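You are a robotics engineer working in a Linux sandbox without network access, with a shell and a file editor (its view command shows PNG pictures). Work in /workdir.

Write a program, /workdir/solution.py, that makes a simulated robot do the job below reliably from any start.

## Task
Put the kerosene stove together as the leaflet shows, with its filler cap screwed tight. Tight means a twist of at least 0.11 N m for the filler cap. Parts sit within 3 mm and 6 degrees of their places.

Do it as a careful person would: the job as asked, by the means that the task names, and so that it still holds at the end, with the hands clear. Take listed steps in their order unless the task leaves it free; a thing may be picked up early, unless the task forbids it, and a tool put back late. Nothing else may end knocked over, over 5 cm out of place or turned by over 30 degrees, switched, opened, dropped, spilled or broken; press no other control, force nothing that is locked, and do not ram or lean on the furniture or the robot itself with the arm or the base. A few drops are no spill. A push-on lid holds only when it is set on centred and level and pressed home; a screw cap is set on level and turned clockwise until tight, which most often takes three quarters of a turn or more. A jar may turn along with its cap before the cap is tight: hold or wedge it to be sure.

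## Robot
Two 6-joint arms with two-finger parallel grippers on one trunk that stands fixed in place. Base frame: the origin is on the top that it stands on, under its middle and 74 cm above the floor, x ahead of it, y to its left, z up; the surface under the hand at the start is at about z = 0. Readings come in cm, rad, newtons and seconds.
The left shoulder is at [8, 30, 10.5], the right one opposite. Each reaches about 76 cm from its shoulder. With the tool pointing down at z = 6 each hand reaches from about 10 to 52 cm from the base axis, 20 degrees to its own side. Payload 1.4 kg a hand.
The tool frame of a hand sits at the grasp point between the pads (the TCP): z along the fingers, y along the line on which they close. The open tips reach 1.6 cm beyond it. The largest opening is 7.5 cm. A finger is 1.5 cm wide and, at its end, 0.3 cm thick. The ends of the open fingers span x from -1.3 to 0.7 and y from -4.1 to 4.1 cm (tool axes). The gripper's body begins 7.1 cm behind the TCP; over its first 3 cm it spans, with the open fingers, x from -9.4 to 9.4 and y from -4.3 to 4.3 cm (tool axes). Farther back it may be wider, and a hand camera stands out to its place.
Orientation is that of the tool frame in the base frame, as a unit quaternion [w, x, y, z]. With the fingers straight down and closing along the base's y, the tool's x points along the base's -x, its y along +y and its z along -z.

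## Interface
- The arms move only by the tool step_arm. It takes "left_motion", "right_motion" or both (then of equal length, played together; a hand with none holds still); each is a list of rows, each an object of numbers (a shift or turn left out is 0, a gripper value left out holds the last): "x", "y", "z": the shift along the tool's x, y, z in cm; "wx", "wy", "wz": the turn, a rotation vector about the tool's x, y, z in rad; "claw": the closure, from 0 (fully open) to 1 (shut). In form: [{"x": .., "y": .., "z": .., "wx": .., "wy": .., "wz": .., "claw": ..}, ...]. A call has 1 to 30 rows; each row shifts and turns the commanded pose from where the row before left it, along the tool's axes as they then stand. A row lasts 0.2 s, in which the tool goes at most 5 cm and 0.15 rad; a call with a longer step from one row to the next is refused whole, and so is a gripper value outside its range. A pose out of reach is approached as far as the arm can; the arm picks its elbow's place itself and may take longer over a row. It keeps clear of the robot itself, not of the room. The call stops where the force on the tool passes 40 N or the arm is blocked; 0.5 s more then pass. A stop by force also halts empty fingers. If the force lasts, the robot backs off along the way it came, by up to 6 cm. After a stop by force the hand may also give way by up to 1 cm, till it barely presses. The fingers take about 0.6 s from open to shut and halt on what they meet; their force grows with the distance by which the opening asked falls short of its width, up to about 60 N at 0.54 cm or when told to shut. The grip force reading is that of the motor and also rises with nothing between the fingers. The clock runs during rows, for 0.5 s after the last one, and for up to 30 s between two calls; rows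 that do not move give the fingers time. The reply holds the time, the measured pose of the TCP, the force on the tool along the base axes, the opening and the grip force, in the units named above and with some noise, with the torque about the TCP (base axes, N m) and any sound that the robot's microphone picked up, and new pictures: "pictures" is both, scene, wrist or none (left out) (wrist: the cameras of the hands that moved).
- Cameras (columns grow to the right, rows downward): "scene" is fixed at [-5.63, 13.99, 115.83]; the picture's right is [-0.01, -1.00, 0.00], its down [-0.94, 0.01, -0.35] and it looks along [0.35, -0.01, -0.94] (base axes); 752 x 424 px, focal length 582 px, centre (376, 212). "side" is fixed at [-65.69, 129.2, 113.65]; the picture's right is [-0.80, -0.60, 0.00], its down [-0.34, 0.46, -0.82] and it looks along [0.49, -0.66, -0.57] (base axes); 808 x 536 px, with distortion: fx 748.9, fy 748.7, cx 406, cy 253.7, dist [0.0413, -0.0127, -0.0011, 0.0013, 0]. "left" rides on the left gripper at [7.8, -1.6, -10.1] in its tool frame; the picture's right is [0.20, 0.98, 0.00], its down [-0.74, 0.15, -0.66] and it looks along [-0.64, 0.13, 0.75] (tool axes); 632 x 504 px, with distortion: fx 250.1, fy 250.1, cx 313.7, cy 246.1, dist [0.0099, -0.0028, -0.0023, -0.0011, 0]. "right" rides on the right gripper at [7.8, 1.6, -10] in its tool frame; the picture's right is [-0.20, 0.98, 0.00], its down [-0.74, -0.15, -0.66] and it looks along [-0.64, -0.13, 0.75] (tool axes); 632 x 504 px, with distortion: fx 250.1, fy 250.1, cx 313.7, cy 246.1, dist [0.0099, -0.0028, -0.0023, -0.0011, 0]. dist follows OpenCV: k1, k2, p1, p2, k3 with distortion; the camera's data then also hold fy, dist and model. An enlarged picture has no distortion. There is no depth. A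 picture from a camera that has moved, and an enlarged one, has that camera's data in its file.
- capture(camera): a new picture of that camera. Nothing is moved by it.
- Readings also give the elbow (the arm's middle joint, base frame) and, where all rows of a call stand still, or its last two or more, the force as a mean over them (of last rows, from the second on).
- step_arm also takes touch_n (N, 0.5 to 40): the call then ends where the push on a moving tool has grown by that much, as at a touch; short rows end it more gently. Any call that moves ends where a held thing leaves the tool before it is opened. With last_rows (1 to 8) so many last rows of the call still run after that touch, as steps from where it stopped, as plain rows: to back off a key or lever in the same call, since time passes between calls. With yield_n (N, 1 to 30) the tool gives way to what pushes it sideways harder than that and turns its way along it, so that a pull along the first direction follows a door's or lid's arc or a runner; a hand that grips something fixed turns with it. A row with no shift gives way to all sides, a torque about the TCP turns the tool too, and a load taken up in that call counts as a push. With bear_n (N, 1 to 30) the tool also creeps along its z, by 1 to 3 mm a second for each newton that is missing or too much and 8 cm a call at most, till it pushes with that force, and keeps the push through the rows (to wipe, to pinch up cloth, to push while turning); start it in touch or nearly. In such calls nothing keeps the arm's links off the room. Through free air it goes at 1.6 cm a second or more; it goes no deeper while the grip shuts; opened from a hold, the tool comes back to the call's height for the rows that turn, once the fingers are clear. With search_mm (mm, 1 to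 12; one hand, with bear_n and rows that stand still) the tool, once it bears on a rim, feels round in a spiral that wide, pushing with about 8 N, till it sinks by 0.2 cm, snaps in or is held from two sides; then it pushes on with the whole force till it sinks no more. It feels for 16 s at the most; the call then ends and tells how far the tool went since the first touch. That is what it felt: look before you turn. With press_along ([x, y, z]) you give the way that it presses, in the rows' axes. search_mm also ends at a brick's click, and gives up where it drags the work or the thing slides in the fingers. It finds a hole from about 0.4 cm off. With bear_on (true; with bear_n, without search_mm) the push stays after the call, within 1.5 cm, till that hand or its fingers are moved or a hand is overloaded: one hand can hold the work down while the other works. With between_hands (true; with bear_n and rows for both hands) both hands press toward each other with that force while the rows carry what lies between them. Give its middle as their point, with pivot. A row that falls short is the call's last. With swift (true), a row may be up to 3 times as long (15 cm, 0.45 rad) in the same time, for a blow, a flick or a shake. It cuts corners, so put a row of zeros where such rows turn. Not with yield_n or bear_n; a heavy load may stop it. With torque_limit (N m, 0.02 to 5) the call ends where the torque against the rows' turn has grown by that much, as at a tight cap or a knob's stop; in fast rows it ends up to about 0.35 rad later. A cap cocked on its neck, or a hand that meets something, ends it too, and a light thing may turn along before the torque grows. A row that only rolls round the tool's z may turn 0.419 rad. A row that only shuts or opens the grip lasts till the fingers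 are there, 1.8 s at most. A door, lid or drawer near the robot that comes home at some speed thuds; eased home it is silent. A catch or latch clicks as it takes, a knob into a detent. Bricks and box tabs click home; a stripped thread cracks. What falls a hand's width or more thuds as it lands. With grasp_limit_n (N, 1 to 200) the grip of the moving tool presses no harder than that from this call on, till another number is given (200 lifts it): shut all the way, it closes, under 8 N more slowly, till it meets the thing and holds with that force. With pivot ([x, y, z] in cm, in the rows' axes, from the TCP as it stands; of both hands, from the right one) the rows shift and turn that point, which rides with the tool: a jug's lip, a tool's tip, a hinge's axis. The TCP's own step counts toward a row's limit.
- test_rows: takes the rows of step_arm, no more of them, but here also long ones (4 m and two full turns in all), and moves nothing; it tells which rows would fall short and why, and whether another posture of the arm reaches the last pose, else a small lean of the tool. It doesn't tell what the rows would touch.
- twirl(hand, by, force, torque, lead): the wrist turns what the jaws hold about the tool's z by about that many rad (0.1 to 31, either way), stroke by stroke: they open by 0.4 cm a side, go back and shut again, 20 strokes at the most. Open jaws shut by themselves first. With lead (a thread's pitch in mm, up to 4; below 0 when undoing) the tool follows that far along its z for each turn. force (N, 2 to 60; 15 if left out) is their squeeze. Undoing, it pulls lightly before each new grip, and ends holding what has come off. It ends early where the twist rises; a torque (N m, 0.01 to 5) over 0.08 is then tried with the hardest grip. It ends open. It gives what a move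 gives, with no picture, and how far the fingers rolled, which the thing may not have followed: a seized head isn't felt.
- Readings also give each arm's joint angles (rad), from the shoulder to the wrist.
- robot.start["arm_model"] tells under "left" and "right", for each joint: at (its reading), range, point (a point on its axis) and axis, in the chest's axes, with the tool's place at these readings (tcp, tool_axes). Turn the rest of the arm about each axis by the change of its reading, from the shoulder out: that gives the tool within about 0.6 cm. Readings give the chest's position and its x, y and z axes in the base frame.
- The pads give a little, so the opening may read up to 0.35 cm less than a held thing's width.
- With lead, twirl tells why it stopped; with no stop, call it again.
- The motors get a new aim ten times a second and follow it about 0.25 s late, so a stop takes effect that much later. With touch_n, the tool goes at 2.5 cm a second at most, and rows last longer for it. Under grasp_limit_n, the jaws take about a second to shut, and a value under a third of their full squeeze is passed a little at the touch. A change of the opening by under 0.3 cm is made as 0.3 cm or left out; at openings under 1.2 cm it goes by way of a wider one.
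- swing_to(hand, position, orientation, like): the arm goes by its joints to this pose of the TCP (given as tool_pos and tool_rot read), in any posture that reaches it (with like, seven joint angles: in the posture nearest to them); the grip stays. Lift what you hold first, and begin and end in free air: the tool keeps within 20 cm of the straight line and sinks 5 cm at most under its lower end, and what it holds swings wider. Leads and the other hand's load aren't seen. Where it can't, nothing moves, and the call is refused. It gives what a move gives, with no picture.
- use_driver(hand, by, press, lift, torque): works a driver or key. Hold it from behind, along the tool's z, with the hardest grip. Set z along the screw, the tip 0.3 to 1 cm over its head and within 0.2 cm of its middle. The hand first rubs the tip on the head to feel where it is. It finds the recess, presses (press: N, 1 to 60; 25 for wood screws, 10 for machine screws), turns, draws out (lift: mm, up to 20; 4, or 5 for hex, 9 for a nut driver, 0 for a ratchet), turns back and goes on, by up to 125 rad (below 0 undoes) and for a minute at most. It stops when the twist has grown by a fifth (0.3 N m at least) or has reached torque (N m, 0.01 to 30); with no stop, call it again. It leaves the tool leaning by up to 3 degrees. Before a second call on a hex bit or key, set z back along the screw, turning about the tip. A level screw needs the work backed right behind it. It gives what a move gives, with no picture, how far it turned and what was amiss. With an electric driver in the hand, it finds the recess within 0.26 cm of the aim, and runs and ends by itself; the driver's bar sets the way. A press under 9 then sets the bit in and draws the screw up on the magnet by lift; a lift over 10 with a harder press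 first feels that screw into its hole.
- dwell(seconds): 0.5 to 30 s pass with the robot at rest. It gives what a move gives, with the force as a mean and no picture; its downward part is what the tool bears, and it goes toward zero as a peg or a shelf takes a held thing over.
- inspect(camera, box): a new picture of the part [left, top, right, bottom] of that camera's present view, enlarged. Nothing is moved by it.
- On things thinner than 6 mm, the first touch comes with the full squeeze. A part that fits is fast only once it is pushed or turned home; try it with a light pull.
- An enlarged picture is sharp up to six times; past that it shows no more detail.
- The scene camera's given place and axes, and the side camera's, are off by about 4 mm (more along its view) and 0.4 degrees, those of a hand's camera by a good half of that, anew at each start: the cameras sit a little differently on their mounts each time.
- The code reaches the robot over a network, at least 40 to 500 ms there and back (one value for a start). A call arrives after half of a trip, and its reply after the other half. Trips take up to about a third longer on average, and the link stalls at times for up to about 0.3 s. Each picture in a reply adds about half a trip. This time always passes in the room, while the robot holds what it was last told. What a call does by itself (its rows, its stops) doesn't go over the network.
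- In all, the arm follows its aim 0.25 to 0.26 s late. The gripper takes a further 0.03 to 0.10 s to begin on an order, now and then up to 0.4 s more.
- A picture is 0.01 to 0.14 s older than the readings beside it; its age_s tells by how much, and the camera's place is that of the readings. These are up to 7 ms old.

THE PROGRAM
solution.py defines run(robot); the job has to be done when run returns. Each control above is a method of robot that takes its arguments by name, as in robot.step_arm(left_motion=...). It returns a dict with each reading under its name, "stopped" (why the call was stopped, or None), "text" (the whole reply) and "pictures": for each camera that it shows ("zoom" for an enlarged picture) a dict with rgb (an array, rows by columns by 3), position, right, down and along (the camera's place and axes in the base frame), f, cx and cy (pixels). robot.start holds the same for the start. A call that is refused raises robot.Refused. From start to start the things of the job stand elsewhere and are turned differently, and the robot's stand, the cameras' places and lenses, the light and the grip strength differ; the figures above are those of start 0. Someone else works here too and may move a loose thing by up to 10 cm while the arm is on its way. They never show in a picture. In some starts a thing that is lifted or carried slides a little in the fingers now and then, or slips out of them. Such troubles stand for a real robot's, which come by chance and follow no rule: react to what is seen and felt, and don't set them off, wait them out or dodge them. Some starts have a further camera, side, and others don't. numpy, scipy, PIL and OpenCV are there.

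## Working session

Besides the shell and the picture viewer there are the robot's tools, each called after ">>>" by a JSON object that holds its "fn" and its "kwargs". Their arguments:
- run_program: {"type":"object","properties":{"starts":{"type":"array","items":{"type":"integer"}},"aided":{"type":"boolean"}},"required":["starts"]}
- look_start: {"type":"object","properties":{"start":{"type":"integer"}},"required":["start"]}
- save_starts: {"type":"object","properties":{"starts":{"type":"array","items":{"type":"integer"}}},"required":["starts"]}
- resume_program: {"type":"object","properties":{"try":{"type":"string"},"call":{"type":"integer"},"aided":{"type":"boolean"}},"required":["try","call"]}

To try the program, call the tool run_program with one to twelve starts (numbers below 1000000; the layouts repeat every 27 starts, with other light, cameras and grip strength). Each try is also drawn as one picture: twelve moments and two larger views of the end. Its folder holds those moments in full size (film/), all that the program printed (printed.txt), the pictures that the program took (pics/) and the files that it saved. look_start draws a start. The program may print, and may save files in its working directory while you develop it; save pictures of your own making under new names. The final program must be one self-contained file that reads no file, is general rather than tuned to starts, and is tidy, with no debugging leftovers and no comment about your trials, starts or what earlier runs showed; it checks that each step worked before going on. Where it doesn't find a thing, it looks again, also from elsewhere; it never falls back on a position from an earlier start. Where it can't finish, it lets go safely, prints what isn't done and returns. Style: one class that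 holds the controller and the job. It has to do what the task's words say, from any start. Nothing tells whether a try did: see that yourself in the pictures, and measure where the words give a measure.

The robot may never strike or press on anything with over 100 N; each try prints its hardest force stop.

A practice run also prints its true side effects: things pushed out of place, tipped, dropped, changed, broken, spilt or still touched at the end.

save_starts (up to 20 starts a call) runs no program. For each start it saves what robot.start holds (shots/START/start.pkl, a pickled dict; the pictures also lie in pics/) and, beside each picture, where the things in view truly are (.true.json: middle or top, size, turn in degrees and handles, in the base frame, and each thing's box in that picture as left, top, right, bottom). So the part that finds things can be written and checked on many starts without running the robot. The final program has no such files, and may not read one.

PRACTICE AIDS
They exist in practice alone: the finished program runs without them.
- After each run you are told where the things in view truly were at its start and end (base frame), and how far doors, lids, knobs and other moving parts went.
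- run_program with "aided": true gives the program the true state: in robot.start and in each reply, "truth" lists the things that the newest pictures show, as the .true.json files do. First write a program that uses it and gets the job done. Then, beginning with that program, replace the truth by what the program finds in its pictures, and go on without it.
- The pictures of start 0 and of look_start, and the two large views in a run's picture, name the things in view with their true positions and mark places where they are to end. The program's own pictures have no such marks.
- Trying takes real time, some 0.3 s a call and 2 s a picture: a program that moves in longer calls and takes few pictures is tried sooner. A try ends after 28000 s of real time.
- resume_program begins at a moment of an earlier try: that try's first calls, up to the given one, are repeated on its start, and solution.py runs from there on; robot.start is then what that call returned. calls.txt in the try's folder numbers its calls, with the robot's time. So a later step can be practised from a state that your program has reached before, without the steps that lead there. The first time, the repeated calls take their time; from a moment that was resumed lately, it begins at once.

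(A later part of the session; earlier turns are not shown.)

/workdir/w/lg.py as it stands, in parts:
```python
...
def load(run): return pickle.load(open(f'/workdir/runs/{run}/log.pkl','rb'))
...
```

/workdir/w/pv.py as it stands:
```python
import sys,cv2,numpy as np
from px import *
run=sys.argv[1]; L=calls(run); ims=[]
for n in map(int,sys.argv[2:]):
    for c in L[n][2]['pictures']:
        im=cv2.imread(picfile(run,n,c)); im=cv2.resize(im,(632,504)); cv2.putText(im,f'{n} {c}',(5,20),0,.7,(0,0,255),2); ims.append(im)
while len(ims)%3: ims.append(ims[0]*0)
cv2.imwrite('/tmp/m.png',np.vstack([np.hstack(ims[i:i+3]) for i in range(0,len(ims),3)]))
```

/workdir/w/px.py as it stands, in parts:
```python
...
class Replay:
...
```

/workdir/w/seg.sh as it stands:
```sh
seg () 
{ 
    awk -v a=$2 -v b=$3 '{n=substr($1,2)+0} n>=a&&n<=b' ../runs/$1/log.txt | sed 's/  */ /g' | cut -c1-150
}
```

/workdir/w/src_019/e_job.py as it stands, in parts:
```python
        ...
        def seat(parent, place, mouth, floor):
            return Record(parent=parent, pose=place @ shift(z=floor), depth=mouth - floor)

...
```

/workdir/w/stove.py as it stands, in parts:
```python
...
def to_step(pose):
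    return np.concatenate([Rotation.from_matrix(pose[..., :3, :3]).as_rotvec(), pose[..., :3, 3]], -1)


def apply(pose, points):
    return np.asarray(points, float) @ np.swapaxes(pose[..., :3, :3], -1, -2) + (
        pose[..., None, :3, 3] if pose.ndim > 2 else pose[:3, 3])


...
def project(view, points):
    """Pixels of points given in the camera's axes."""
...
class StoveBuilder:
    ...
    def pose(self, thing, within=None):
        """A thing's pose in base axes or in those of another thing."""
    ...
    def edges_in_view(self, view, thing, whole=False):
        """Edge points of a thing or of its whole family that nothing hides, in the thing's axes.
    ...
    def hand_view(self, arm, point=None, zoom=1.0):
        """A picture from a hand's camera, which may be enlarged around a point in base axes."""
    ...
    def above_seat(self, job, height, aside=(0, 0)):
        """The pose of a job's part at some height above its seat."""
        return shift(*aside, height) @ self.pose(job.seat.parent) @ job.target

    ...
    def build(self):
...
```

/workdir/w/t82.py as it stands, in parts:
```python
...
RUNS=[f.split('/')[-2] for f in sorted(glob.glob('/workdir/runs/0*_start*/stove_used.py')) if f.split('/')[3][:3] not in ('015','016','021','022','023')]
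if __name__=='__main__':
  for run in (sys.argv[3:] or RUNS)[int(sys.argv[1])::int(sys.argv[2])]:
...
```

View /tmp/m.png

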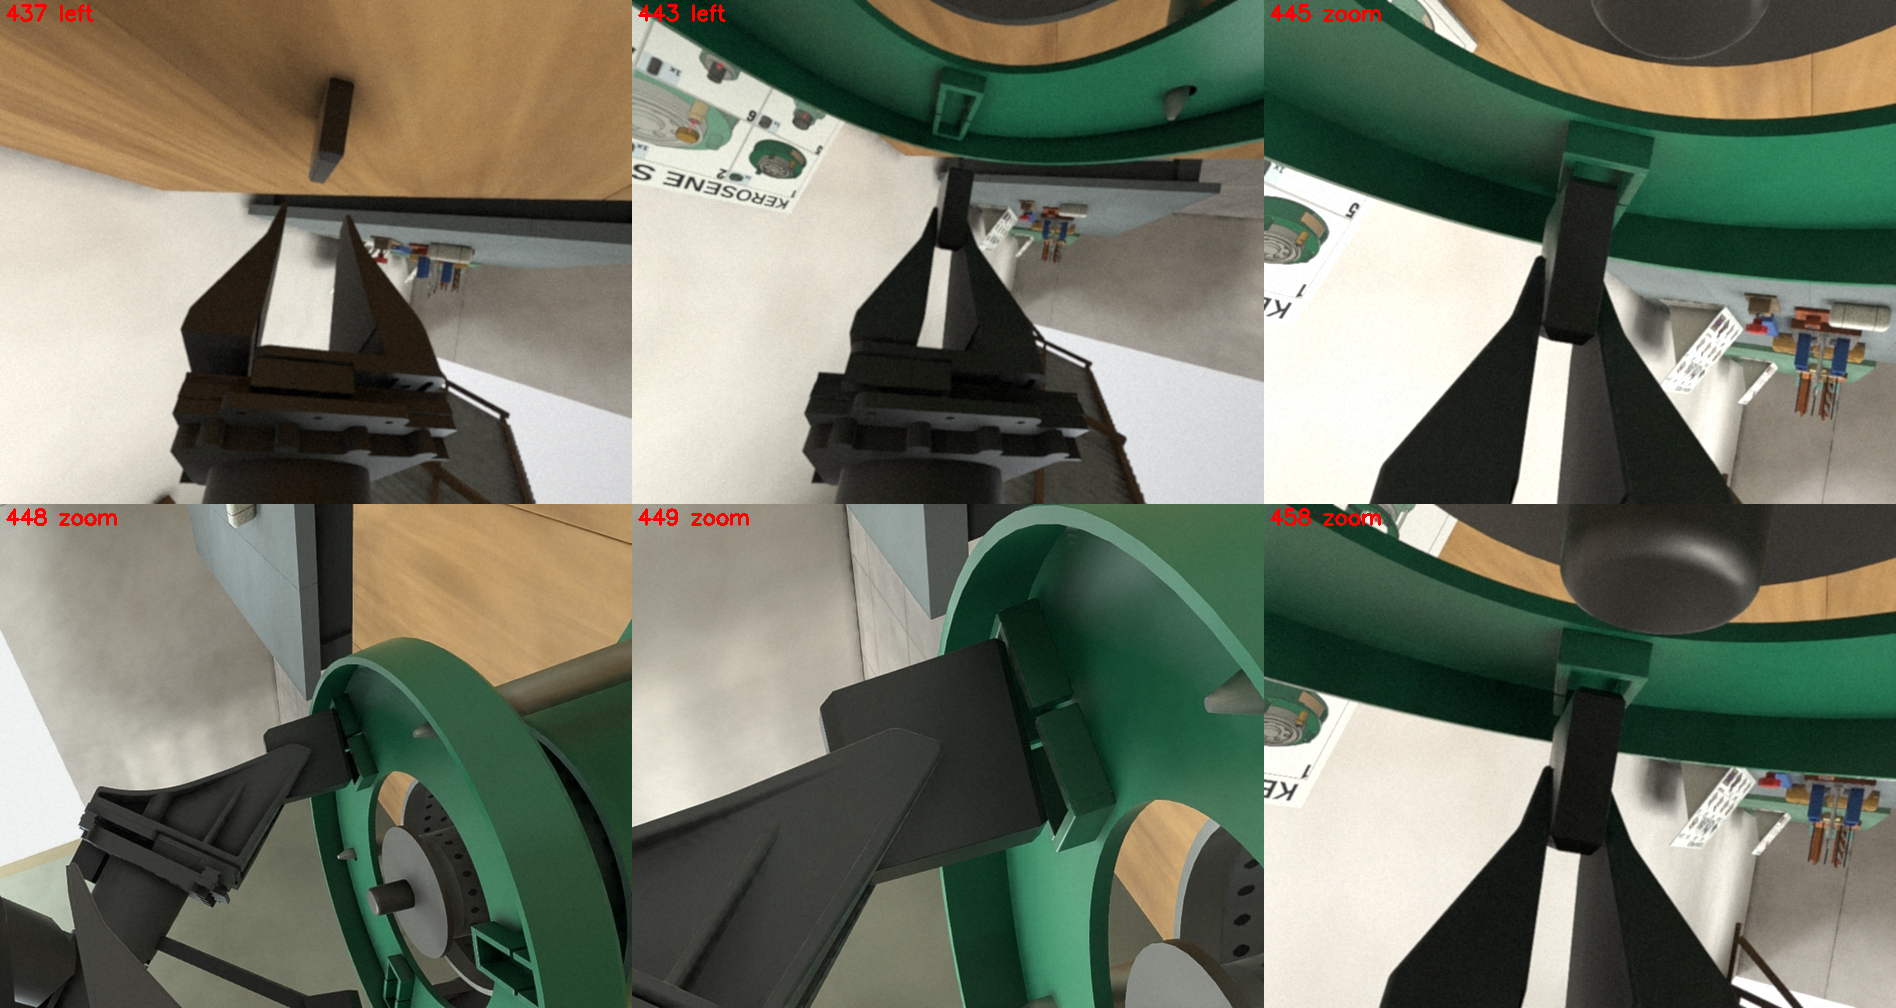

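```bash
cd /workdir/w && cat mk.py px.py | head -90; grep -n "^def " src/a_base.py | cut -c1-140
```

```text
"""mk.py RUN..: replays with the run's code and saves the state at each find of a lost thing, and each failed plan"""
import sys,importlib.util,pickle,io,contextlib,os
sys.path.insert(0,'/workdir/w')
run=sys.argv[1]
spec=importlib.util.spec_from_file_location('stove',f'/workdir/runs/{run}/stove_used.py'); stove=importlib.util.module_from_spec(spec); sys.modules['stove']=stove; spec.loader.exec_module(stove)
from px import *
spec=importlib.util.spec_from_file_location('sol',f'/workdir/runs/{run}/solution.py'); sol=importlib.util.module_from_spec(spec); spec.loader.exec_module(sol)
Base=getattr(sol,'Dropper',stove.StoveBuilder)
def dump(b,name,**k):
    r=b.robot; b.robot=None; c=b.__class__; b.__class__=stove.StoveBuilder
    pickle.dump(dict(b=b,n=r.n,run=run,**k),open(f'/workdir/cases/{name}_{run}_{r.n:03d}.pkl','wb')); b.__class__=c; b.robot=r
seen={}
class B(Base):
    def find(b,view,thing):
        if thing.last.any():
            key=(id(thing),view.camera is b.scene,sys._getframe(1).f_code.co_name); seen[key]=seen.get(key,0)+1
            if seen[key]<=(1 if key[1] else 3): dump(b,'find',thing=thing,camera=view.camera,blocked=view.blocked,by=key[2])
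        return super().find(view,thing)
    def plan(b,things,seats):
        key=('plan',things[0].kind)
        try: return super().plan(things,seats)
        except stove.Trouble:
            if key not in seen: dump(b,'plan',things=things,seats=seats)
            seen[key]=1; raise
s=int(run.split('start')[1]); b=B(Replay(run)); b.rnd=np.random.default_rng(s); b.drops=eval(open('/workdir/w/drops.txt').read()).get(s)
b.__dict__.pop('finish',None)
with contextlib.redirect_stdout(io.StringIO()):
    try: b.build()
    except End as e: pass
print(run,b.robot.n,len(b.robot.L))
"""Logging proxy and replay robot."""
import pickle,time,os,glob,numpy as np,cv2,json
def strip(r):
    r=dict(r); r.pop('text',None) if not r.get('stopped') and 'keep' not in r else None
    r['pictures']={c:{k:v for k,v in p.items() if k!='rgb'} for c,p in (r.get('pictures') or {}).items()}
    return r
class Proxy:
    def __init__(s,robot):
        s._r=robot; s.start=robot.start; s.Refused=robot.Refused; s.n=0; s.f=open('calls.pkl','wb'); s._put('start',{},robot.start)
    def _put(s,name,k,r):
        q=strip(r)
        q['text']=r.get('text')
        odd=[l for l in (r.get('text') or '').split('\n') if not l.startswith(('t:','left_','right_','chest','left joints allow','right joints allow','stops so far')) and l.strip()]
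        if odd and name not in('start','capture','inspect'): print(f'[{s.n}] TEXT',name,' | '.join(odd)[:400])
        pickle.dump((name,k,q),s.f); s.f.flush()
    def __getattr__(s,name):
        def f(**k):
            try: r=getattr(s._r,name)(**k)
            except s.Refused as e:
                open('refused.txt','a').write(f'{s.n} {name}\n'); print(f'[{s.n}] TEXT REFUSED',name,str(e)[:200]); raise
            s.n+=1; s._put(name,k,r); return r
        return f
def calls(run):
    f=open(f'/workdir/runs/{run}/calls.pkl','rb'); L=[]
    while True:
        try: L.append(pickle.load(f))
        except EOFError: return L
_N={}
def picfile(run,n,c):
    if run not in _N:
        nums=sorted({int(os.path.basename(f).split('_')[0]) for f in glob.glob(f'/workdir/runs/{run}/pics/*.png')})
        _N[run]=dict(zip([i for i,x in enumerate(calls(run)) if x[2]['pictures']],nums))
    return f'/workdir/runs/{run}/pics/{_N[run][n]:03d}_{c}.png'
def fill(run,n,r):
    r=dict(r); r['pictures']={c:dict(p,rgb=cv2.imread(picfile(run,n,c))[...,::-1].copy()) for c,p in r['pictures'].items()}
    return r
class End(BaseException): pass
class Replay:
    class Refused(Exception): pass
    def __init__(s,run,stop=None):
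        s.run=run; s.L=calls(run); s.n=0; s.start=fill(run,0,s.L[0][2]); s.stop=stop
    def __getattr__(s,name):
        def f(**k):
            if name=='swing_to' and s.n+1<len(s.L) and s.L[s.n+1][0]!=name: raise s.Refused('replayed')
            s.n+=1
            if s.n>=len(s.L) or s.n==s.stop or s.L[s.n][0]!=name: raise End(s.n,name)
            return fill(s.run,s.n,s.L[s.n][2])
        return f
28:def turn(axis, angle):
40:def shift(x=0.0, y=0.0, z=0.0):
46:def planar(x, y, yaw=0.0, z=0.0):
50:def inverse(pose):
54:def to_pose(step):
61:def to_step(pose):
65:def apply(pose, points):
70:def adjoint(pose):
78:def rod_pose(foot, top):
84:def lean(pose):
89:def polar(radius, angle):
93:def length(vectors):
97:def unit(vectors):
119:def links(stand, joints):
131:def tool_pose(stand, joints):
135:def joint_screws(stand, joints):
140:def solve_joints(stand, pose):
160:def joint_room(joints):
165:def gravity_load(joints):
175:def joint_lag(joints):
181:def read_tool(reply, side):
187:def read_joints(reply, side):
194:def wrist_reach(joints):
200:def raised(stand, joints, height):
208:def densely(postures, step):
213:def shortest_way(stops, is_clear):
235:def paced(stand, postures, pace):
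248:def rows_between(start, end):
258:def make_shape(rings=(), lines=(), rods=(), solids=(), boxes=(), spacing=0.25):
282:def sample_line(start, end, spacing):
288:def frame_lines(half_x, half_y, z, pose=np.eye(4)):
293:def block_lines(half_x, half_y, z0, z1):
298:def block(half_x, half_y, z0, z1, pose=np.eye(4)):
302:def sleeve_shape(inner, outer, height):
307:def rack_shape(half_x, half_y, height):
311:def finger_shape(opening):
388:def arm_shape(stand, joints):
395:def outline(shape, eye):
408:def hidden_by(shape, points, eye, skin=0.03):
430:def distance_to(shape, points):
445:def hand_balls(opening):
457:def fingers_pass(shape, pose, tools, opening):
464:def shape_balls(shape, spacing=1.5):
478:def moved_balls(pose, balls):
483:def arm_balls(stand, joints, in_hand):
490:def body_gap(stand, joints, in_hand):
510:def camera_pose(picture):
517:def make_view(picture, camera):
524:def project(view, points):
537:def pick_pixels(image, pixels):
542:def channel_mean(image):
546:def gradients(rgb):
553:def edge_field(gx, gy, faint=0.03):
559:def doubled(normals):
563:def edge_geometry(view, pose, points, tangents):
572:def nearest_edges(grads, pixels, normals, reach):
590:def search_step(field, pixels, normals, moves, spread):
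608:def match_outline(view, pose, spread, points, tangents):
635:def silhouette(view, bodies):
644:def finger_mask(view, tool, opening):
653:def in_picture(view, pixels, border=4):
659:def metal_hues(rgb, wood):
672:def from_above(view, pose, height):
685:def to_map(image):
689:def edge_map(view, pose, height):
695:def level_merit(field, points, tangents, yaw):
707:def turning_merit(layers, turns):
717:def blots(rgb):
725:def best_turn(view, camera, pose, points, tangents):
740:def peaks(merit, yaws, count, apart=1.5):
748:def paint(mask, points, value):
```

```bash
cd /workdir/w && sed -n 256,460p src/a_base.py; sed -n 540,657p src/a_base.py
```

```text
# ---------------------------------------------------------------- shapes

def make_shape(rings=(), lines=(), rods=(), solids=(), boxes=(), spacing=0.25):
    """A thing in its own axes.

    Edges: rings (x, y, r, z), lines (start, end), sides of rods (x, y, r, z0, z1).
    Matter: solids (x, y, inner r, outer r, z0, z1), boxes (pose, half sizes).
    """
    points, tangents = [np.zeros((0, 3))], [np.zeros((0, 3))]
    for x, y, radius, z in rings:
        angles = np.linspace(0, 2 * np.pi, int(np.clip(2 * np.pi * radius / spacing, 16, 72)), endpoint=False)
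        points.append(np.c_[(*polar(radius, angles), 0 * angles)] + (x, y, z))
        tangents.append(np.c_[(*polar(1, angles + np.pi / 2), 0 * angles)])
    for start, end in lines:
        on_line, along = sample_line(start, end, spacing)
        points.append(on_line)
        tangents.append(along)
    solids = np.array(solids, float).reshape(-1, 6)
    pieces = [np.vstack([np.c_[(*polar(outer, np.arange(12) * np.pi / 6), np.full(12, z))] + (x, y, 0)
                         for z in (z0, z1)]) for x, y, _, outer, z0, z1 in solids]
    pieces += [apply(pose, np.array(list(product((-1, 1), repeat=3))) * half) for pose, half in boxes]
    hull = np.vstack(pieces or points)
    return Record(points=np.vstack(points), tangents=np.vstack(tangents), rods=rods, solids=solids, boxes=boxes,
                  spacing=spacing, pieces=pieces, hull=hull, radius=length(hull[:, :2]).max(), height=hull[:, 2].max())


def sample_line(start, end, spacing):
    span = np.subtract(end, start, dtype=float)
    count = int(np.clip(length(span) / spacing, 2, 30))
    return start + (np.arange(count)[:, None] + 0.5) / count * span, np.tile(span / length(span), (count, 1))


def frame_lines(half_x, half_y, z, pose=np.eye(4)):
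    corners = apply(pose, [(half_x * a, half_y * b, z) for a, b in ((-1, -1), (1, -1), (1, 1), (-1, 1))])
    return list(zip(corners, np.roll(corners, 1, 0)))


def block_lines(half_x, half_y, z0, z1):
    posts = [((half_x * a, half_y * b, z0), (half_x * a, half_y * b, z1)) for a, b in product((-1, 1), repeat=2)]
    return frame_lines(half_x, half_y, z0) + frame_lines(half_x, half_y, z1) + posts


def block(half_x, half_y, z0, z1, pose=np.eye(4)):
    return pose @ shift(z=(z0 + z1) / 2), np.array([half_x, half_y, (z1 - z0) / 2])


def sleeve_shape(inner, outer, height):
    return make_shape(rings=[(0, 0, r, z) for r in (inner, outer) for z in (0, height)],
                      rods=[(0, 0, outer, 0, height)], solids=[(0, 0, inner, outer, 0, height)])


def rack_shape(half_x, half_y, height):
    return make_shape(lines=block_lines(half_x, half_y, 0, height), boxes=[block(half_x, half_y, 0, height)], spacing=0.5)


def finger_shape(opening):
    """The outline of the two fingers as the hand's camera sees it."""
    lines = []
    for side in (-1, 1):
        corners = [(x, side * (opening / 2 + y), z) for x, y, z in FINGER_OUTLINE]
        lines += list(zip(corners, corners[1:]))
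    return make_shape(lines=lines)


FINGER_OUTLINE = ((-4.19, 0, -3.6), (-1.65, 0, 0.19), (-0.44, 0, 1.57), (0.58, 0, 1.6), (0.72, 0.23, 1.49),
                  (0.86, 0.64, -1.39), (1.01, 1.73, -4.4))
FINGER_TIP = 1.6

TANK_TOP, BURNER_FLOOR, BURNER_TOP, NECK_TOP, SOCKET_TOP = 6.07, 8.58, 8.7, 10.4, 9.14
CAP_LOOSE, CAP_TIGHT = 10.05, 9.63
FILLER = (0.0, -10.13)
WICK_HOLES = [polar(4.26, np.radians(22.5 + 45 * k)) for k in range(8)]
SOCKETS = [polar(9.93, np.radians(90 + 120 * k)) for k in range(3)]
SLOTS = [turn(2, np.radians(30 + 120 * k)) @ shift(9.33) for k in range(3)]
WICK_RACK_HOLES = [(3.6 * (i - 1.5), 4.4 * (j - 0.5)) for j in range(2) for i in range(4)]
LEG_RACK_HOLES = [(4.0 * (i - 1), 0.0) for i in range(3)]
RACK_FLOOR = 0.82
LEAFLET_BOARD = shift(z=0.5) @ turn(1, -np.radians(60)) @ shift(14.8)

SHAPES = {
    "tank": make_shape(
        rings=[(0, 0, 12, 6.07), (0, 0, 8.04, 6.07), (0, 0, 8.04, 8.7), (0, 0, 7.05, 9.41), (0, 0, 7.33, 8.7),
               (0, 0, 5.22, 9.38), (0, 0, 5.49, 8.7), (0, 0, 2.18, 9.64), (0, 0, 2.42, 8.7),
               (*FILLER, 0.78, NECK_TOP), (*FILLER, 1.38, 9.33)]
        + [(*at, 0.65, 8.62) for at in WICK_HOLES]
        + [(*at, r, z) for at in SOCKETS for r, z in ((1.13, SOCKET_TOP), (0.72, 9.05))],
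        rods=[(*at, 1.13, 6.07, SOCKET_TOP) for at in SOCKETS + [FILLER]],
        solids=[(0, 0, 0, 12, 0, 6.07), (0, 0, 0, 8.04, 6, 8.6), (0, 0, 7.0, 7.1, 8.5, 9.41),
                (0, 0, 5.17, 5.27, 8.5, 9.38), (0, 0, 0, 2.18, 8.5, 9.64), (*FILLER, 0, 1.0, 6, NECK_TOP),
                (*FILLER, 0, 1.38, 9.1, 9.33)] + [(*at, 0, 1.13, 6, 9.02) for at in SOCKETS]),
    "plate": make_shape(
        rings=[(0, 0, 12.5, 2.1), (0, 0, 12.2, 2.1), (0, 0, 12.5, 0), (0, 0, 6.55, 0.5), (0, 0, 6.55, 0)]
        + [(*at, 0.5, 0.5) for at in SOCKETS],
        lines=[line for slot in SLOTS for half in ((2.26, 0.68), (2.56, 0.97)) for line in frame_lines(*half, 1.26, slot)],
        solids=[(0, 0, 12.2, 12.5, 0, 2.1), (0, 0, 6.55, 12.5, 0, 0.5)],
        boxes=[block(2.56, 0.97, 0.4, 1.26, slot) for slot in SLOTS], spacing=0.35),
    "drum": sleeve_shape(7.52, 7.8, 7.8),
    "wide sleeve": sleeve_shape(5.63, 5.92, 9.8),
    "narrow sleeve": sleeve_shape(2.53, 2.82, 11.4),
    "spreader": make_shape(rings=[(0, 0, 3.58, 1.3), (0, 0, 0.79, 1.47), (0, 0, 0.7, 2.97)],
                           rods=[(0, 0, 0.79, 1.47, 2.8)],
                           solids=[(0, 0, 0, 3.58, 1.0, 1.3), (0, 0, 0, 0.79, 0, 2.9), (0, 0, 0, 2.3, 0, 1.0)]),
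    "cap": make_shape(rings=[(0, 0, 1.52, 1.46), (0, 0, 1.57, 0)], rods=[(0, 0, 1.57, 0, 1.3)],
                      solids=[(0, 0, 0, 1.57, 0, 1.4)], spacing=0.2),
    "wick tube": make_shape(rings=[(0, 0, 0.55, 0.07), (0, 0, 0.59, 5.33), (0, 0, 0.43, 6.22)],
                            rods=[(0, 0, 0.6, 0.15, 5.3), (0, 0, 0.5, 5.4, 6.05)],
                            solids=[(0, 0, 0, 0.6, 0.15, 5.33), (0, 0, 0, 0.5, 0, 6.2)], spacing=0.15),
    "leg": make_shape(rings=[(0, 0, 0.66, 0.1), (0, 0, 0.7, 13.45), (0, 0, 0.4, 13.45)],
                      rods=[(0, 0, 0.7, 0.15, 13.45), (0, 0, 0.4, 13.45, 14.3)],
                      solids=[(0, 0, 0, 0.7, 0.15, 13.45), (0, 0, 0, 0.38, 0, 14.7)], spacing=0.2),
    "support": make_shape(lines=block_lines(2.15, 0.56, 0.15, 3.45) + frame_lines(1.97, 0.36, 3.75),
                          boxes=[block(2.15, 0.56, 0.15, 3.45), block(1.97, 0.36, 0, 3.75)], spacing=0.2),
    "wick rack": rack_shape(7.4, 4.0, 2.4),
    "leg rack": rack_shape(6.2, 2.7, 3.4),
    "leaflet": make_shape(lines=frame_lines(14.8, 20.7, 0, LEAFLET_BOARD),
                          boxes=[block(14.8, 20.7, -0.4, 0, LEAFLET_BOARD)], spacing=0.8),
    "wall": make_shape(boxes=[block(5, 150, 0, 150, shift(23))]),
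    "trunk": make_shape(
        solids=[(0, 0, 0, 5.2, 0, 4.5), (0, 0, 0, 4.0, 4, 11.5), (-16, 0, 0, 2, 53, 70)]
        + [(x, y, 0, 4.2, 0, 14) for x, y, _ in SHOULDER.values()],
        boxes=[block(1.7, 1.7, 0, 47, shift(z=10) @ turn(1, -0.35)), block(5, 7, 60, 72, shift(-11))]
        + [block(3.8, 10.2, 0, 0.8, shift(x, y)) for x, y, _ in SHOULDER.values()]),
}
# The room around the robot's body that its own guard does not let the arms enter.
GUARDED = make_shape(
    solids=[(0, 0, 0, 5.3, -9, 5), (0, 0, 0, 3.3, 0, 9.4)] + [(x, y, 0, 3.6, 0, 15.6) for x, y, _ in SHOULDER.values()],
    boxes=[block(1.5, 1.3, 0, 50, shift(z=10) @ turn(1, -0.35))]
    + [block(3.5, 10.9, -9, 5.8, shift(x, y)) for x, y, _ in SHOULDER.values()])
WEIGHTS = {"plate": 2.8, "drum": 1.8, "wide sleeve": 1.3, "narrow sleeve": 0.7, "spreader": 0.6, "leg": 0.6,
           "support": 1.1, "wick tube": 0.15, "cap": 0.3}


def arm_shape(stand, joints):
    """An arm as it hides things and as the other arm has to avoid it."""
    _, upper, fore, pitch, _, _, tool = links(stand, joints)
    return make_shape(boxes=[block(4, 4, -3, UPPER_ARM + 3, upper), block(5, 3.5, -3, FOREARM + 3, fore),
                             block(7, 4, -3, WRIST + 3, pitch @ shift(-3)), block(9.8, 4.5, -17, 1.6, tool)])


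def outline(shape, eye):
    """Points and directions of a shape's edges for an eye given in the shape's axes."""
    points, tangents = [shape.points], [shape.tangents]
    for x, y, radius, z0, z1 in shape.rods:
        toward = eye[:2] - (x, y)
        for side in (-1, 1) if length(toward) > radius else ():
            dx, dy = polar(radius, np.arctan2(toward[1], toward[0]) + side * np.arccos(radius / length(toward)))
            on_line, along = sample_line((x + dx, y + dy, z0), (x + dx, y + dy, z1), 2 * shape.spacing)
            points.append(on_line)
            tangents.append(along)
    return np.vstack(points), np.vstack(tangents)


def hidden_by(shape, points, eye, skin=0.03):
    """Which points the shape's matter hides from the eye (all in the shape's axes)."""
    rays = eye - points
    hidden = np.zeros(len(points), bool)
    if len(shape.solids):
        x, y, inner, outer, z0, z1 = shape.solids.T
        rise = np.where(abs(rays[:, 2:]) < 1e-6, 1e-6, rays[:, 2:])
        ends = (z0 + skin - points[:, 2:]) / rise, (z1 - skin - points[:, 2:]) / rise
        near, far = np.maximum(np.minimum(*ends), 0), np.minimum(np.maximum(*ends), 1)
        dx, dy = points[:, :1] - x, points[:, 1:2] - y
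        a = rays[:, :1] ** 2 + rays[:, 1:2] ** 2 + 1e-9
        b = dx * rays[:, :1] + dy * rays[:, 1:2]
        least, first, last = (a * u * u + 2 * b * u + dx * dx + dy * dy for u in (np.clip(-b / a, near, far), near, far))
        hidden |= ((near < far) & (least < (outer - skin) ** 2) & (np.maximum(first, last) > (inner + skin) ** 2)).any(1)
    for pose, half in shape.boxes:
        start, ray = apply(inverse(pose), points), rays @ pose[:3, :3]
        ray = np.where(abs(ray) < 1e-6, 1e-6, ray)
        ends = (skin - half - start) / ray, (half - skin - start) / ray
        hidden |= np.maximum(np.minimum(*ends).max(1), 0) < np.minimum(np.maximum(*ends).min(1), 1)
    return hidden


def distance_to(shape, points):
    """Signed distance from points in the shape's axes to its matter."""
    def outside(beyond):
        return length(np.maximum(beyond, 0)) + np.minimum(beyond.max(-1), 0)

    least = np.full(len(points), np.inf)
    for x, y, inner, outer, z0, z1 in shape.solids:
        radius = np.hypot(points[:, 0] - x, points[:, 1] - y)
        across = np.maximum(radius - outer, inner - radius) if inner else radius - outer
        least = np.minimum(least, outside(np.c_[across, np.maximum(z0 - points[:, 2], points[:, 2] - z1)]))
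    for pose, half in shape.boxes:
        least = np.minimum(least, outside(abs(apply(inverse(pose), points)) - half))
    return least


def hand_balls(opening):
    """Balls (x, y, z, r) in tool axes that cover the gripper."""
    balls = [(x, y, -7.9, 2.2) for x in (-7.8, -4.4, -1.0) for y in (-2.7, 0, 2.7)]
    balls += [(-4.4, 0, z, 3.1) for z in (-11.5, -15, -18.5)] + [(x, 0, -12, 1.4) for x in (0, 2, 4, 6)]
    balls += [(8.5, y, -10.9, 2.0) for y in (-1.7, 1.7)]
    for z, back, thick in FINGER_SECTIONS:
        r = thick / 2
        for x in np.linspace(back + r, 0.8 - r, int((0.8 - back - thick) / max(0.45, 1.4 * r)) + 2):
            balls += [(x, side * (opening / 2 + r), z, r) for side in (-1, 1)]
    return np.array(balls)


def fingers_pass(shape, pose, tools, opening):
    """Whether the fingers get past a shape at a pose on their way straight down to each tool pose."""
    on_the_way = np.array([inverse(pose) @ shift(z=height) @ tools for height in (0.4, 0.8, 1.3, 2.0, 3.0, 4.5)])
    balls = moved_balls(on_the_way, hand_balls(opening))


def channel_mean(image):
    return (image[..., 0] + image[..., 1] + image[..., 2]) / 3


def gradients(rgb):
    """Colour gradients along columns and rows, relative to the brightness nearby."""
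    image = cv2.GaussianBlur(rgb.astype(np.float32), (0, 0), 0.9)
    level = cv2.blur(channel_mean(image), (31, 31))[..., None] + 25
    return cv2.Sobel(image, -1, 1, 0, scale=1 / 8) / level, cv2.Sobel(image, -1, 0, 1, scale=1 / 8) / level


def edge_field(gx, gy, faint=0.03):
    """Direction of the edges as a doubled angle, of length one at a clear edge."""
    xx, xy, yy = channel_mean(gx * gx), channel_mean(gx * gy), channel_mean(gy * gy)
    return np.dstack([xx - yy, 2 * xy]) / (xx + yy + faint ** 2)[..., None]


def doubled(normals):
    return np.stack([normals[..., 0] ** 2 - normals[..., 1] ** 2, 2 * normals[..., 0] * normals[..., 1]], -1)


def edge_geometry(view, pose, points, tangents):
    """Pixels and normals of edge points, and how the pixels move with a small step of the pose."""
    pixels = project(view, apply(pose, points))
    moves = np.stack([project(view, apply(pose, points + 1e-3 * axis)) - pixels for axis in np.eye(3)], -1) * 1e3
    along = np.einsum("nij,nj->ni", moves, tangents)
    normals = np.c_[-along[:, 1], along[:, 0]] / (length(along)[:, None] + 1e-9)
    return pixels, normals, np.concatenate([np.cross(points[:, None], moves), moves], -1)


def nearest_edges(grads, pixels, normals, reach):
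    """Offset along each normal to the best edge within reach, and that edge's weight."""
    offsets = np.arange(-np.ceil(2 * reach) - 1, np.ceil(2 * reach) + 2) / 2
    line = pixels[:, None] + offsets[:, None] * normals[:, None]
    aside = np.c_[normals[:, 1], -normals[:, 0]][:, None]
    gx, gy = (sum(pick_pixels(grad, line + k * aside) for k in (-1.2, 0, 1.2)) / 3 for grad in grads)
    across = np.sqrt(channel_mean((gx * normals[:, None, :1] + gy * normals[:, None, 1:]) ** 2))
    whole = np.sqrt(channel_mean(gx * gx + gy * gy))
    middle = across[:, 1:-1]
    peak = (middle >= across[:, :-2]) & (middle > across[:, 2:]) & (middle > 0.012) & (middle > 0.85 * whole[:, 1:-1])
    merit = peak * np.sqrt(middle) * np.exp(-(offsets[1:-1] / reach) ** 2)
    best, rows = merit.argmax(1) + 1, np.arange(len(pixels))
    before, at, after = (across[rows, best + k] for k in (-1, 0, 1))
    found = merit.max(1) > 0
    offset = offsets[best] + 0.25 * (before - after) / np.minimum(before - 2 * at + after, -1e-9)
    return np.where(found, offset, 0), found * np.minimum(at / 0.04, 1)


def search_step(field, pixels, normals, moves, spread):
    """The step of a pose, drawn from its covariance, that lays its outline best on the edges."""
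    every = slice(None, None, len(pixels) // 250 + 1)
    pixels, wanted, moves = pixels[every], doubled(normals[every]).astype(np.float32), moves[every]
    root = np.linalg.cholesky(spread)
    scale = np.sqrt(((moves @ root) ** 2).sum((1, 2)).mean())
    slopes = np.concatenate([moves @ root, pixels[..., None]], -1).transpose(1, 0, 2).astype(np.float32)
    random = np.random.default_rng(0)
    draws = random.normal(size=(int(np.clip(30 * scale ** 2, 300, 5000)), 6)) * 1.4
    for blur in [b for b in (5.0, 3.0) if scale > 2 * b] + [2.0, 1.3, 0.8, 0.8]:
        spots = slopes @ np.c_[draws, np.ones(len(draws))].T.astype(np.float32)
        found = cv2.remap(cv2.GaussianBlur(field, (0, 0), blur), spots[0], spots[1], cv2.INTER_LINEAR)
        merit = (wanted[:, 0] @ found[..., 0] + wanted[:, 1] @ found[..., 1]) / len(wanted)
        best = draws[np.argsort(0.002 * (draws ** 2).sum(1) - merit)[:16]]
        draws = np.vstack([best, np.repeat(best, 40, 0) + random.normal(size=(640, 6)) * min(0.6, blur / scale)])
    return root @ best[0]


def match_outline(view, pose, spread, points, tangents):
    """Fits edge points to a view, starting from a pose in camera axes with the given covariance.

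    Returns the step to the best pose, the information gained and the share of points on an edge.
    """
    pixels, normals, moves = edge_geometry(view, pose, points, tangents)
    doubt = np.sqrt(np.einsum("nij,jk,nik->n", moves, spread, moves).mean())
    margin = 3.5 * doubt + 25
    low = np.maximum(pixels.min(0) - margin, 0).astype(int)
    high = (pixels.max(0) + margin).astype(int)
    grads = gradients(view.rgb[low[1]:high[1], low[0]:high[0]])
    step = search_step(edge_field(*grads), pixels - low, normals, moves, spread) if doubt > 1 else np.zeros(6)
    prior = np.linalg.inv(spread)
    for reach in (3.5, 2.5, 2.0, 1.5, 1.5):
        pixels, normals, moves = edge_geometry(view, pose @ to_pose(step), points, tangents)
        offset, strength = nearest_edges(grads, pixels - low, normals, reach)
        slopes = np.einsum("ni,nij->nj", normals, moves)
        change = np.zeros(6)
        for _ in range(4):
            weight = strength / (1 + ((offset - slopes @ change) / (0.35 * reach)) ** 2)
            information = slopes.T @ (slopes * weight[:, None])
            change = np.linalg.solve(information + prior, slopes.T @ (weight * offset) - prior @ step)
        step = step + change
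    share = np.mean(np.sqrt(strength) * (abs(offset - slopes @ change) < 0.9))
    return Record(step=step, information=information, share=share, surprise=step @ prior @ step, count=len(points))


def silhouette(view, bodies):
    """The pixels that convex bodies cover; their corners are given in camera axes."""
    mask = np.zeros(view.rgb.shape[:2], np.uint8)
    for body in bodies:
        if (body[:, 2] > 0.1 * length(body)).all():
            cv2.fillConvexPoly(mask, cv2.convexHull(project(view, body).round().astype(np.int32)), 1)
    return cv2.dilate(mask, np.ones((5, 5), np.uint8)) > 0


def finger_mask(view, tool, opening):
    """The pixels that the gripper covers; the tool's pose is given in camera axes."""
    bodies = [[(x, y, z) for x in (-9.7, 1.3) for y in (-10, 10) for z in (-5.7, -7.5)]]
    for side, levels in product((-1, 1), (((1.7, -0.8, 0.35), (-1.2, -3.2, 0.8)), ((-1.2, -3.2, 0.8), (-6, -7.5, 2.9)))):
        bodies.append([(x, side * (opening / 2 + y), z) for z, back, thick in levels for x in (back, 0.85)
                       for y in (0, thick)])
    return silhouette(view, [apply(tool, body) for body in bodies])


def in_picture(view, pixels, border=4):
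    size = np.array(view.rgb.shape[1::-1])
    spots = np.clip(pixels.round(), 0, size - 1).astype(int)
    return ((pixels > border) & (pixels < size - 1 - border)).all(-1) & ~view.blocked[spots[..., 1], spots[..., 0]]
```

```bash
cd /workdir/w && cat > mk3.py <<'EOF'
"""mk3.py RUN: replays and saves the builder's state at the start of each support mount"""
import sys,importlib.util,pickle,io,contextlib,os,time
sys.path.insert(0,'/workdir/w')
run=sys.argv[1]; kinds=sys.argv[2:] or ['support']
spec=importlib.util.spec_from_file_location('stove',f'/workdir/runs/{run}/stove_used.py'); stove=importlib.util.module_from_spec(spec); sys.modules['stove']=stove; spec.loader.exec_module(stove)
from px import *
os.makedirs('/workdir/states',exist_ok=True)
def dump(b,name,**k):
    r=b.robot; b.robot=None; c=b.__class__; b.__class__=stove.StoveBuilder
    pickle.dump(dict(b=b,n=r.n,run=run,**k),open(f'/workdir/states/{name}_{run}_{r.n:03d}.pkl','wb')); b.__class__=c; b.robot=r
class B(stove.StoveBuilder):
    def mount(b,things,seats):
        if things[0].kind.split()[0] in kinds: dump(b,'mount',things=things,seats=seats)
        return super().mount(things,seats)
    def aim(b,job,arm,zoom=1.0):
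        if job.thing.kind.split()[0] in kinds: dump(b,'aim',job=job,arm=arm,zoom=zoom)
        return super().aim(job,arm,zoom)
b=B(Replay(run)); t=time.time()
with contextlib.redirect_stdout(io.StringIO()):
    try: b.build()
    except End as e: pass
print(run,b.robot.n,len(b.robot.L),time.time()-t)
EOF
(python3 mk3.py 025_start70 > /tmp/a.txt 2>&1 &) ; timeout 570 python3 mk3.py 025_start68 support leg; cat /tmp/a.txt; df -h /workdir | tail -1; du -sh /workdir/states
```

```text
025_start68 921 922 151.85441279411316
025_start70 648 649 95.11645030975342
/dev/vda        252G   16G   66G  20% /
3.0G	/workdir/states
```

```bash
cd /workdir/w && ls /workdir/states | grep start70 | tr '\n' ' '; cat > t90.py <<'EOF'
"""t90.py RUN n...: overlay of aim states (red before, green after)"""
import sys,pickle,cv2,numpy as np
from stove import *
from px import *
np.set_printoptions(suppress=True,linewidth=200)
def draw(b,view,th,im,col,s=1):
    p,t,_=b.edges_in_view(view,th); px=project(view,apply(b.pose(th,view.camera),p))
    for q in px: cv2.circle(im,tuple(((q+.5)*s*8).astype(int)),8,col,-1,shift=3)
if __name__=='__main__':
    run=sys.argv[1]; ims=[]
    for n in map(int,sys.argv[2:]):
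        d=pickle.load(open(f'/workdir/states/aim_{run}_{n:03d}.pkl','rb')); b=d['b']; b.robot=Replay(run); b.robot.n=n; job=d['job']
        view=b.hand_view(d['arm'],b.above_seat(job,job.seat.depth+1.5)[:3,3],d['zoom']); b.robot.n=n
        im=cv2.resize((255*(view.rgb[...,::-1]/255.)**.6).astype(np.uint8),None,fx=1.5,fy=1.5)
        draw(b,view,job.thing,im,(0,0,255),1.5)
        b.aim(job,d['arm'],d['zoom'])
        draw(b,view,job.thing,im,(0,255,0),1.5); draw(b,view,job.seat.parent,im,(0,255,255),1.5)
        print('in hand',np.round(to_step(b.pose(job.thing,job.arm.hand)@job.hold)*10,2))
        ims.append(cv2.resize(im,(948,756)))
    while len(ims)%2: ims.append(ims[0]*0)
    cv2.imwrite('/tmp/m.png',np.vstack([np.hstack(ims[i:i+2]) for i in range(0,len(ims),2)]))
EOF
python3 t90.py 025_start70 442 444 448 461 | grep -E "support|in hand"
```

```text
aim_025_start70_442.pkl aim_025_start70_444.pkl aim_025_start70_447.pkl aim_025_start70_448.pkl aim_025_start70_457.pkl aim_025_start70_460.pkl aim_025_start70_461.pkl aim_025_start70_470.pkl aim_025_start70_473.pkl aim_025_start70_474.pkl aim_025_start70_484.pkl aim_025_start70_491.pkl aim_025_start70_494.pkl aim_025_start70_495.pkl aim_025_start70_503.pkl aim_025_start70_514.pkl aim_025_start70_523.pkl aim_025_start70_544.pkl aim_025_start70_546.pkl aim_025_start70_549.pkl aim_025_start70_550.pkl mount_025_start70_433.pkl mount_025_start70_543.pkl mount_025_start70_583.pkl []   see support True share 0.89 shown 0.34 sur 12 rank 2 [ 0.37 -0.53  0.87  1.08  2.41  0.48]
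in hand [-0.9  -0.45 -0.29 -0.5   0.67 -1.34]
[]   see support True share 0.75 shown 0.40 sur 4 rank 0 [-0.2  -0.77  0.08 -1.   -0.11  1.76]
in hand [-0.84 -1.22 -0.45  0.89  0.83 -4.68]
[]   see support True share 0.42 shown 0.56 sur 0 rank 0 [-0.03  0.03 -0.02 -0.11 -0.19  0.09]
in hand [-0.76  0.47 -0.5  -0.43  1.24  0.96]
[]   see support True share 0.40 shown 0.57 sur 4 rank 0 [-0.02  0.08 -0.03 -0.55 -0.03  0.38]
in hand [-0.75  0.42 -0.48 -0.3   1.19  1.75]
```

View /tmp/m.png

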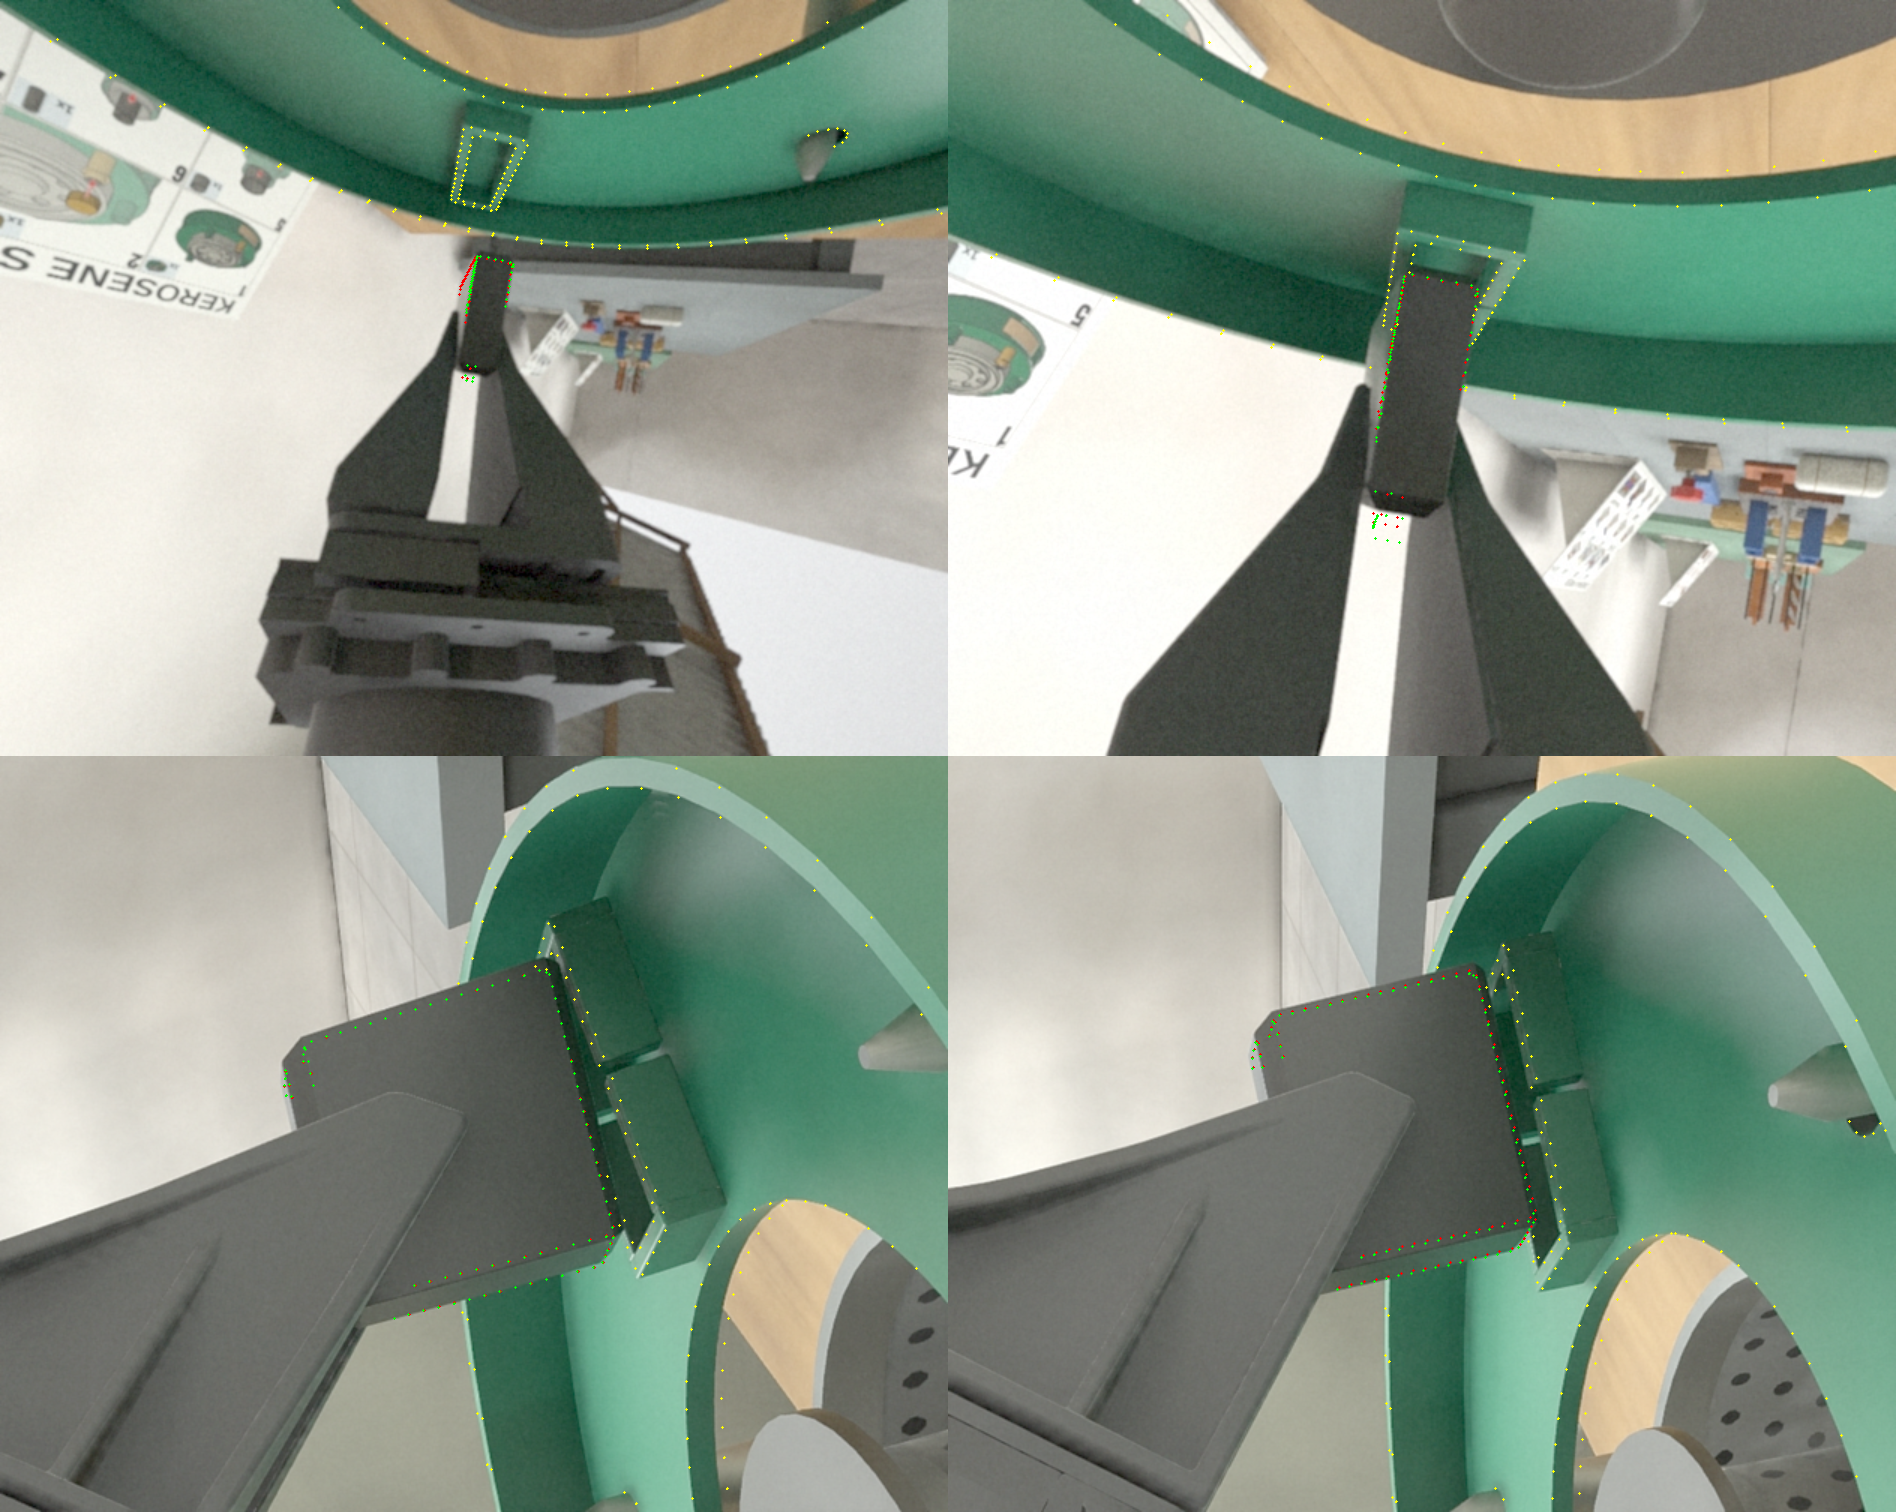

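```bash
cd /workdir/w && . ./seg.sh; seg 025_start70 552 590 | grep -v "check\|see [^s]\|see spr" | cut -c1-170 | head -40; python3 pv.py 025_start70 564 566 568
```

```text
[553] miss [-0.02 -0.23 0.02 2.49 1.14 0.97]
[554] miss [-0.07 0. -0.11 0.33 -1.55 0.48]
[555] miss [-0. -0.03 0.05 0.68 1.58 0.76]
[556] miss [-0.03 0.1 0.01 -0.47 0.78 -2.97]
[557] miss [-0.06 0.05 -0.01 -0.24 0.24 1.07]
[558] dip [-0.08 0.05 -0.1 -3.54 0.77 -4.97] F [-0.4, -0.9, 3.0]
[559] WRIGGLE [-0.1 0.01 -0.07 1.6 -0.01 -2.99] F [0.7, 0.8, 1.8]
[560] dip [-0.19 0.03 -0.05 -2.33 0.03 -3.92] F [-2.1, -0.1, 0.0]
[561] dip [-0.16 0.1 0.03 -1.06 1.26 -2.53] F [-0.4, 0.1, 4.4]
[564] see support False share 0.30 shown 0.76 sur 4 rank 0 [ 0.28 -0.05 -0.06 0.01 -0.79 -0.01]
[564] seated [ 0. -0. -0. -0. -0. 0.] felt 2.53 False
[566] see support False share 0.33 shown 0.79 sur 4 rank 0 [-0.15 -0.06 0. -0.85 0.37 -0.18]
[566] seated [ 0. -0. -0. -0. -0. -0.] felt 2.53 False
[568] see support False share 0.29 shown 0.76 sur 6 rank 0 [ 0.12 0.13 -0.05 0.46 0.21 -2.15]
[568] seated [ 0. -0. 0. 0. -0. 0.] felt 2.53 False
[569] TROUBLE the support does not sit in its place
[583] cand [40.8 43.8 1.88] [0. 0. 1.] 0.54
[583] choose support 0.54
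[583] find support [-0. 0. -0.03 40.8 43.7 -0. ]
[583] ===== support left 3.72 tilt 0.65 w 1.12 t 949.6 
[585] see support False share 0.05 shown 1.00 sur 1 rank 0 [ 0.02 -0.01 0.03 0. 0.97 0.45]
[585] see support False share 0.05 shown 1.00 sur 1 rank 0 [ 0.02 -0.01 0.03 0. 0.97 0.45]
[585] TROUBLE the support is not where it was
```

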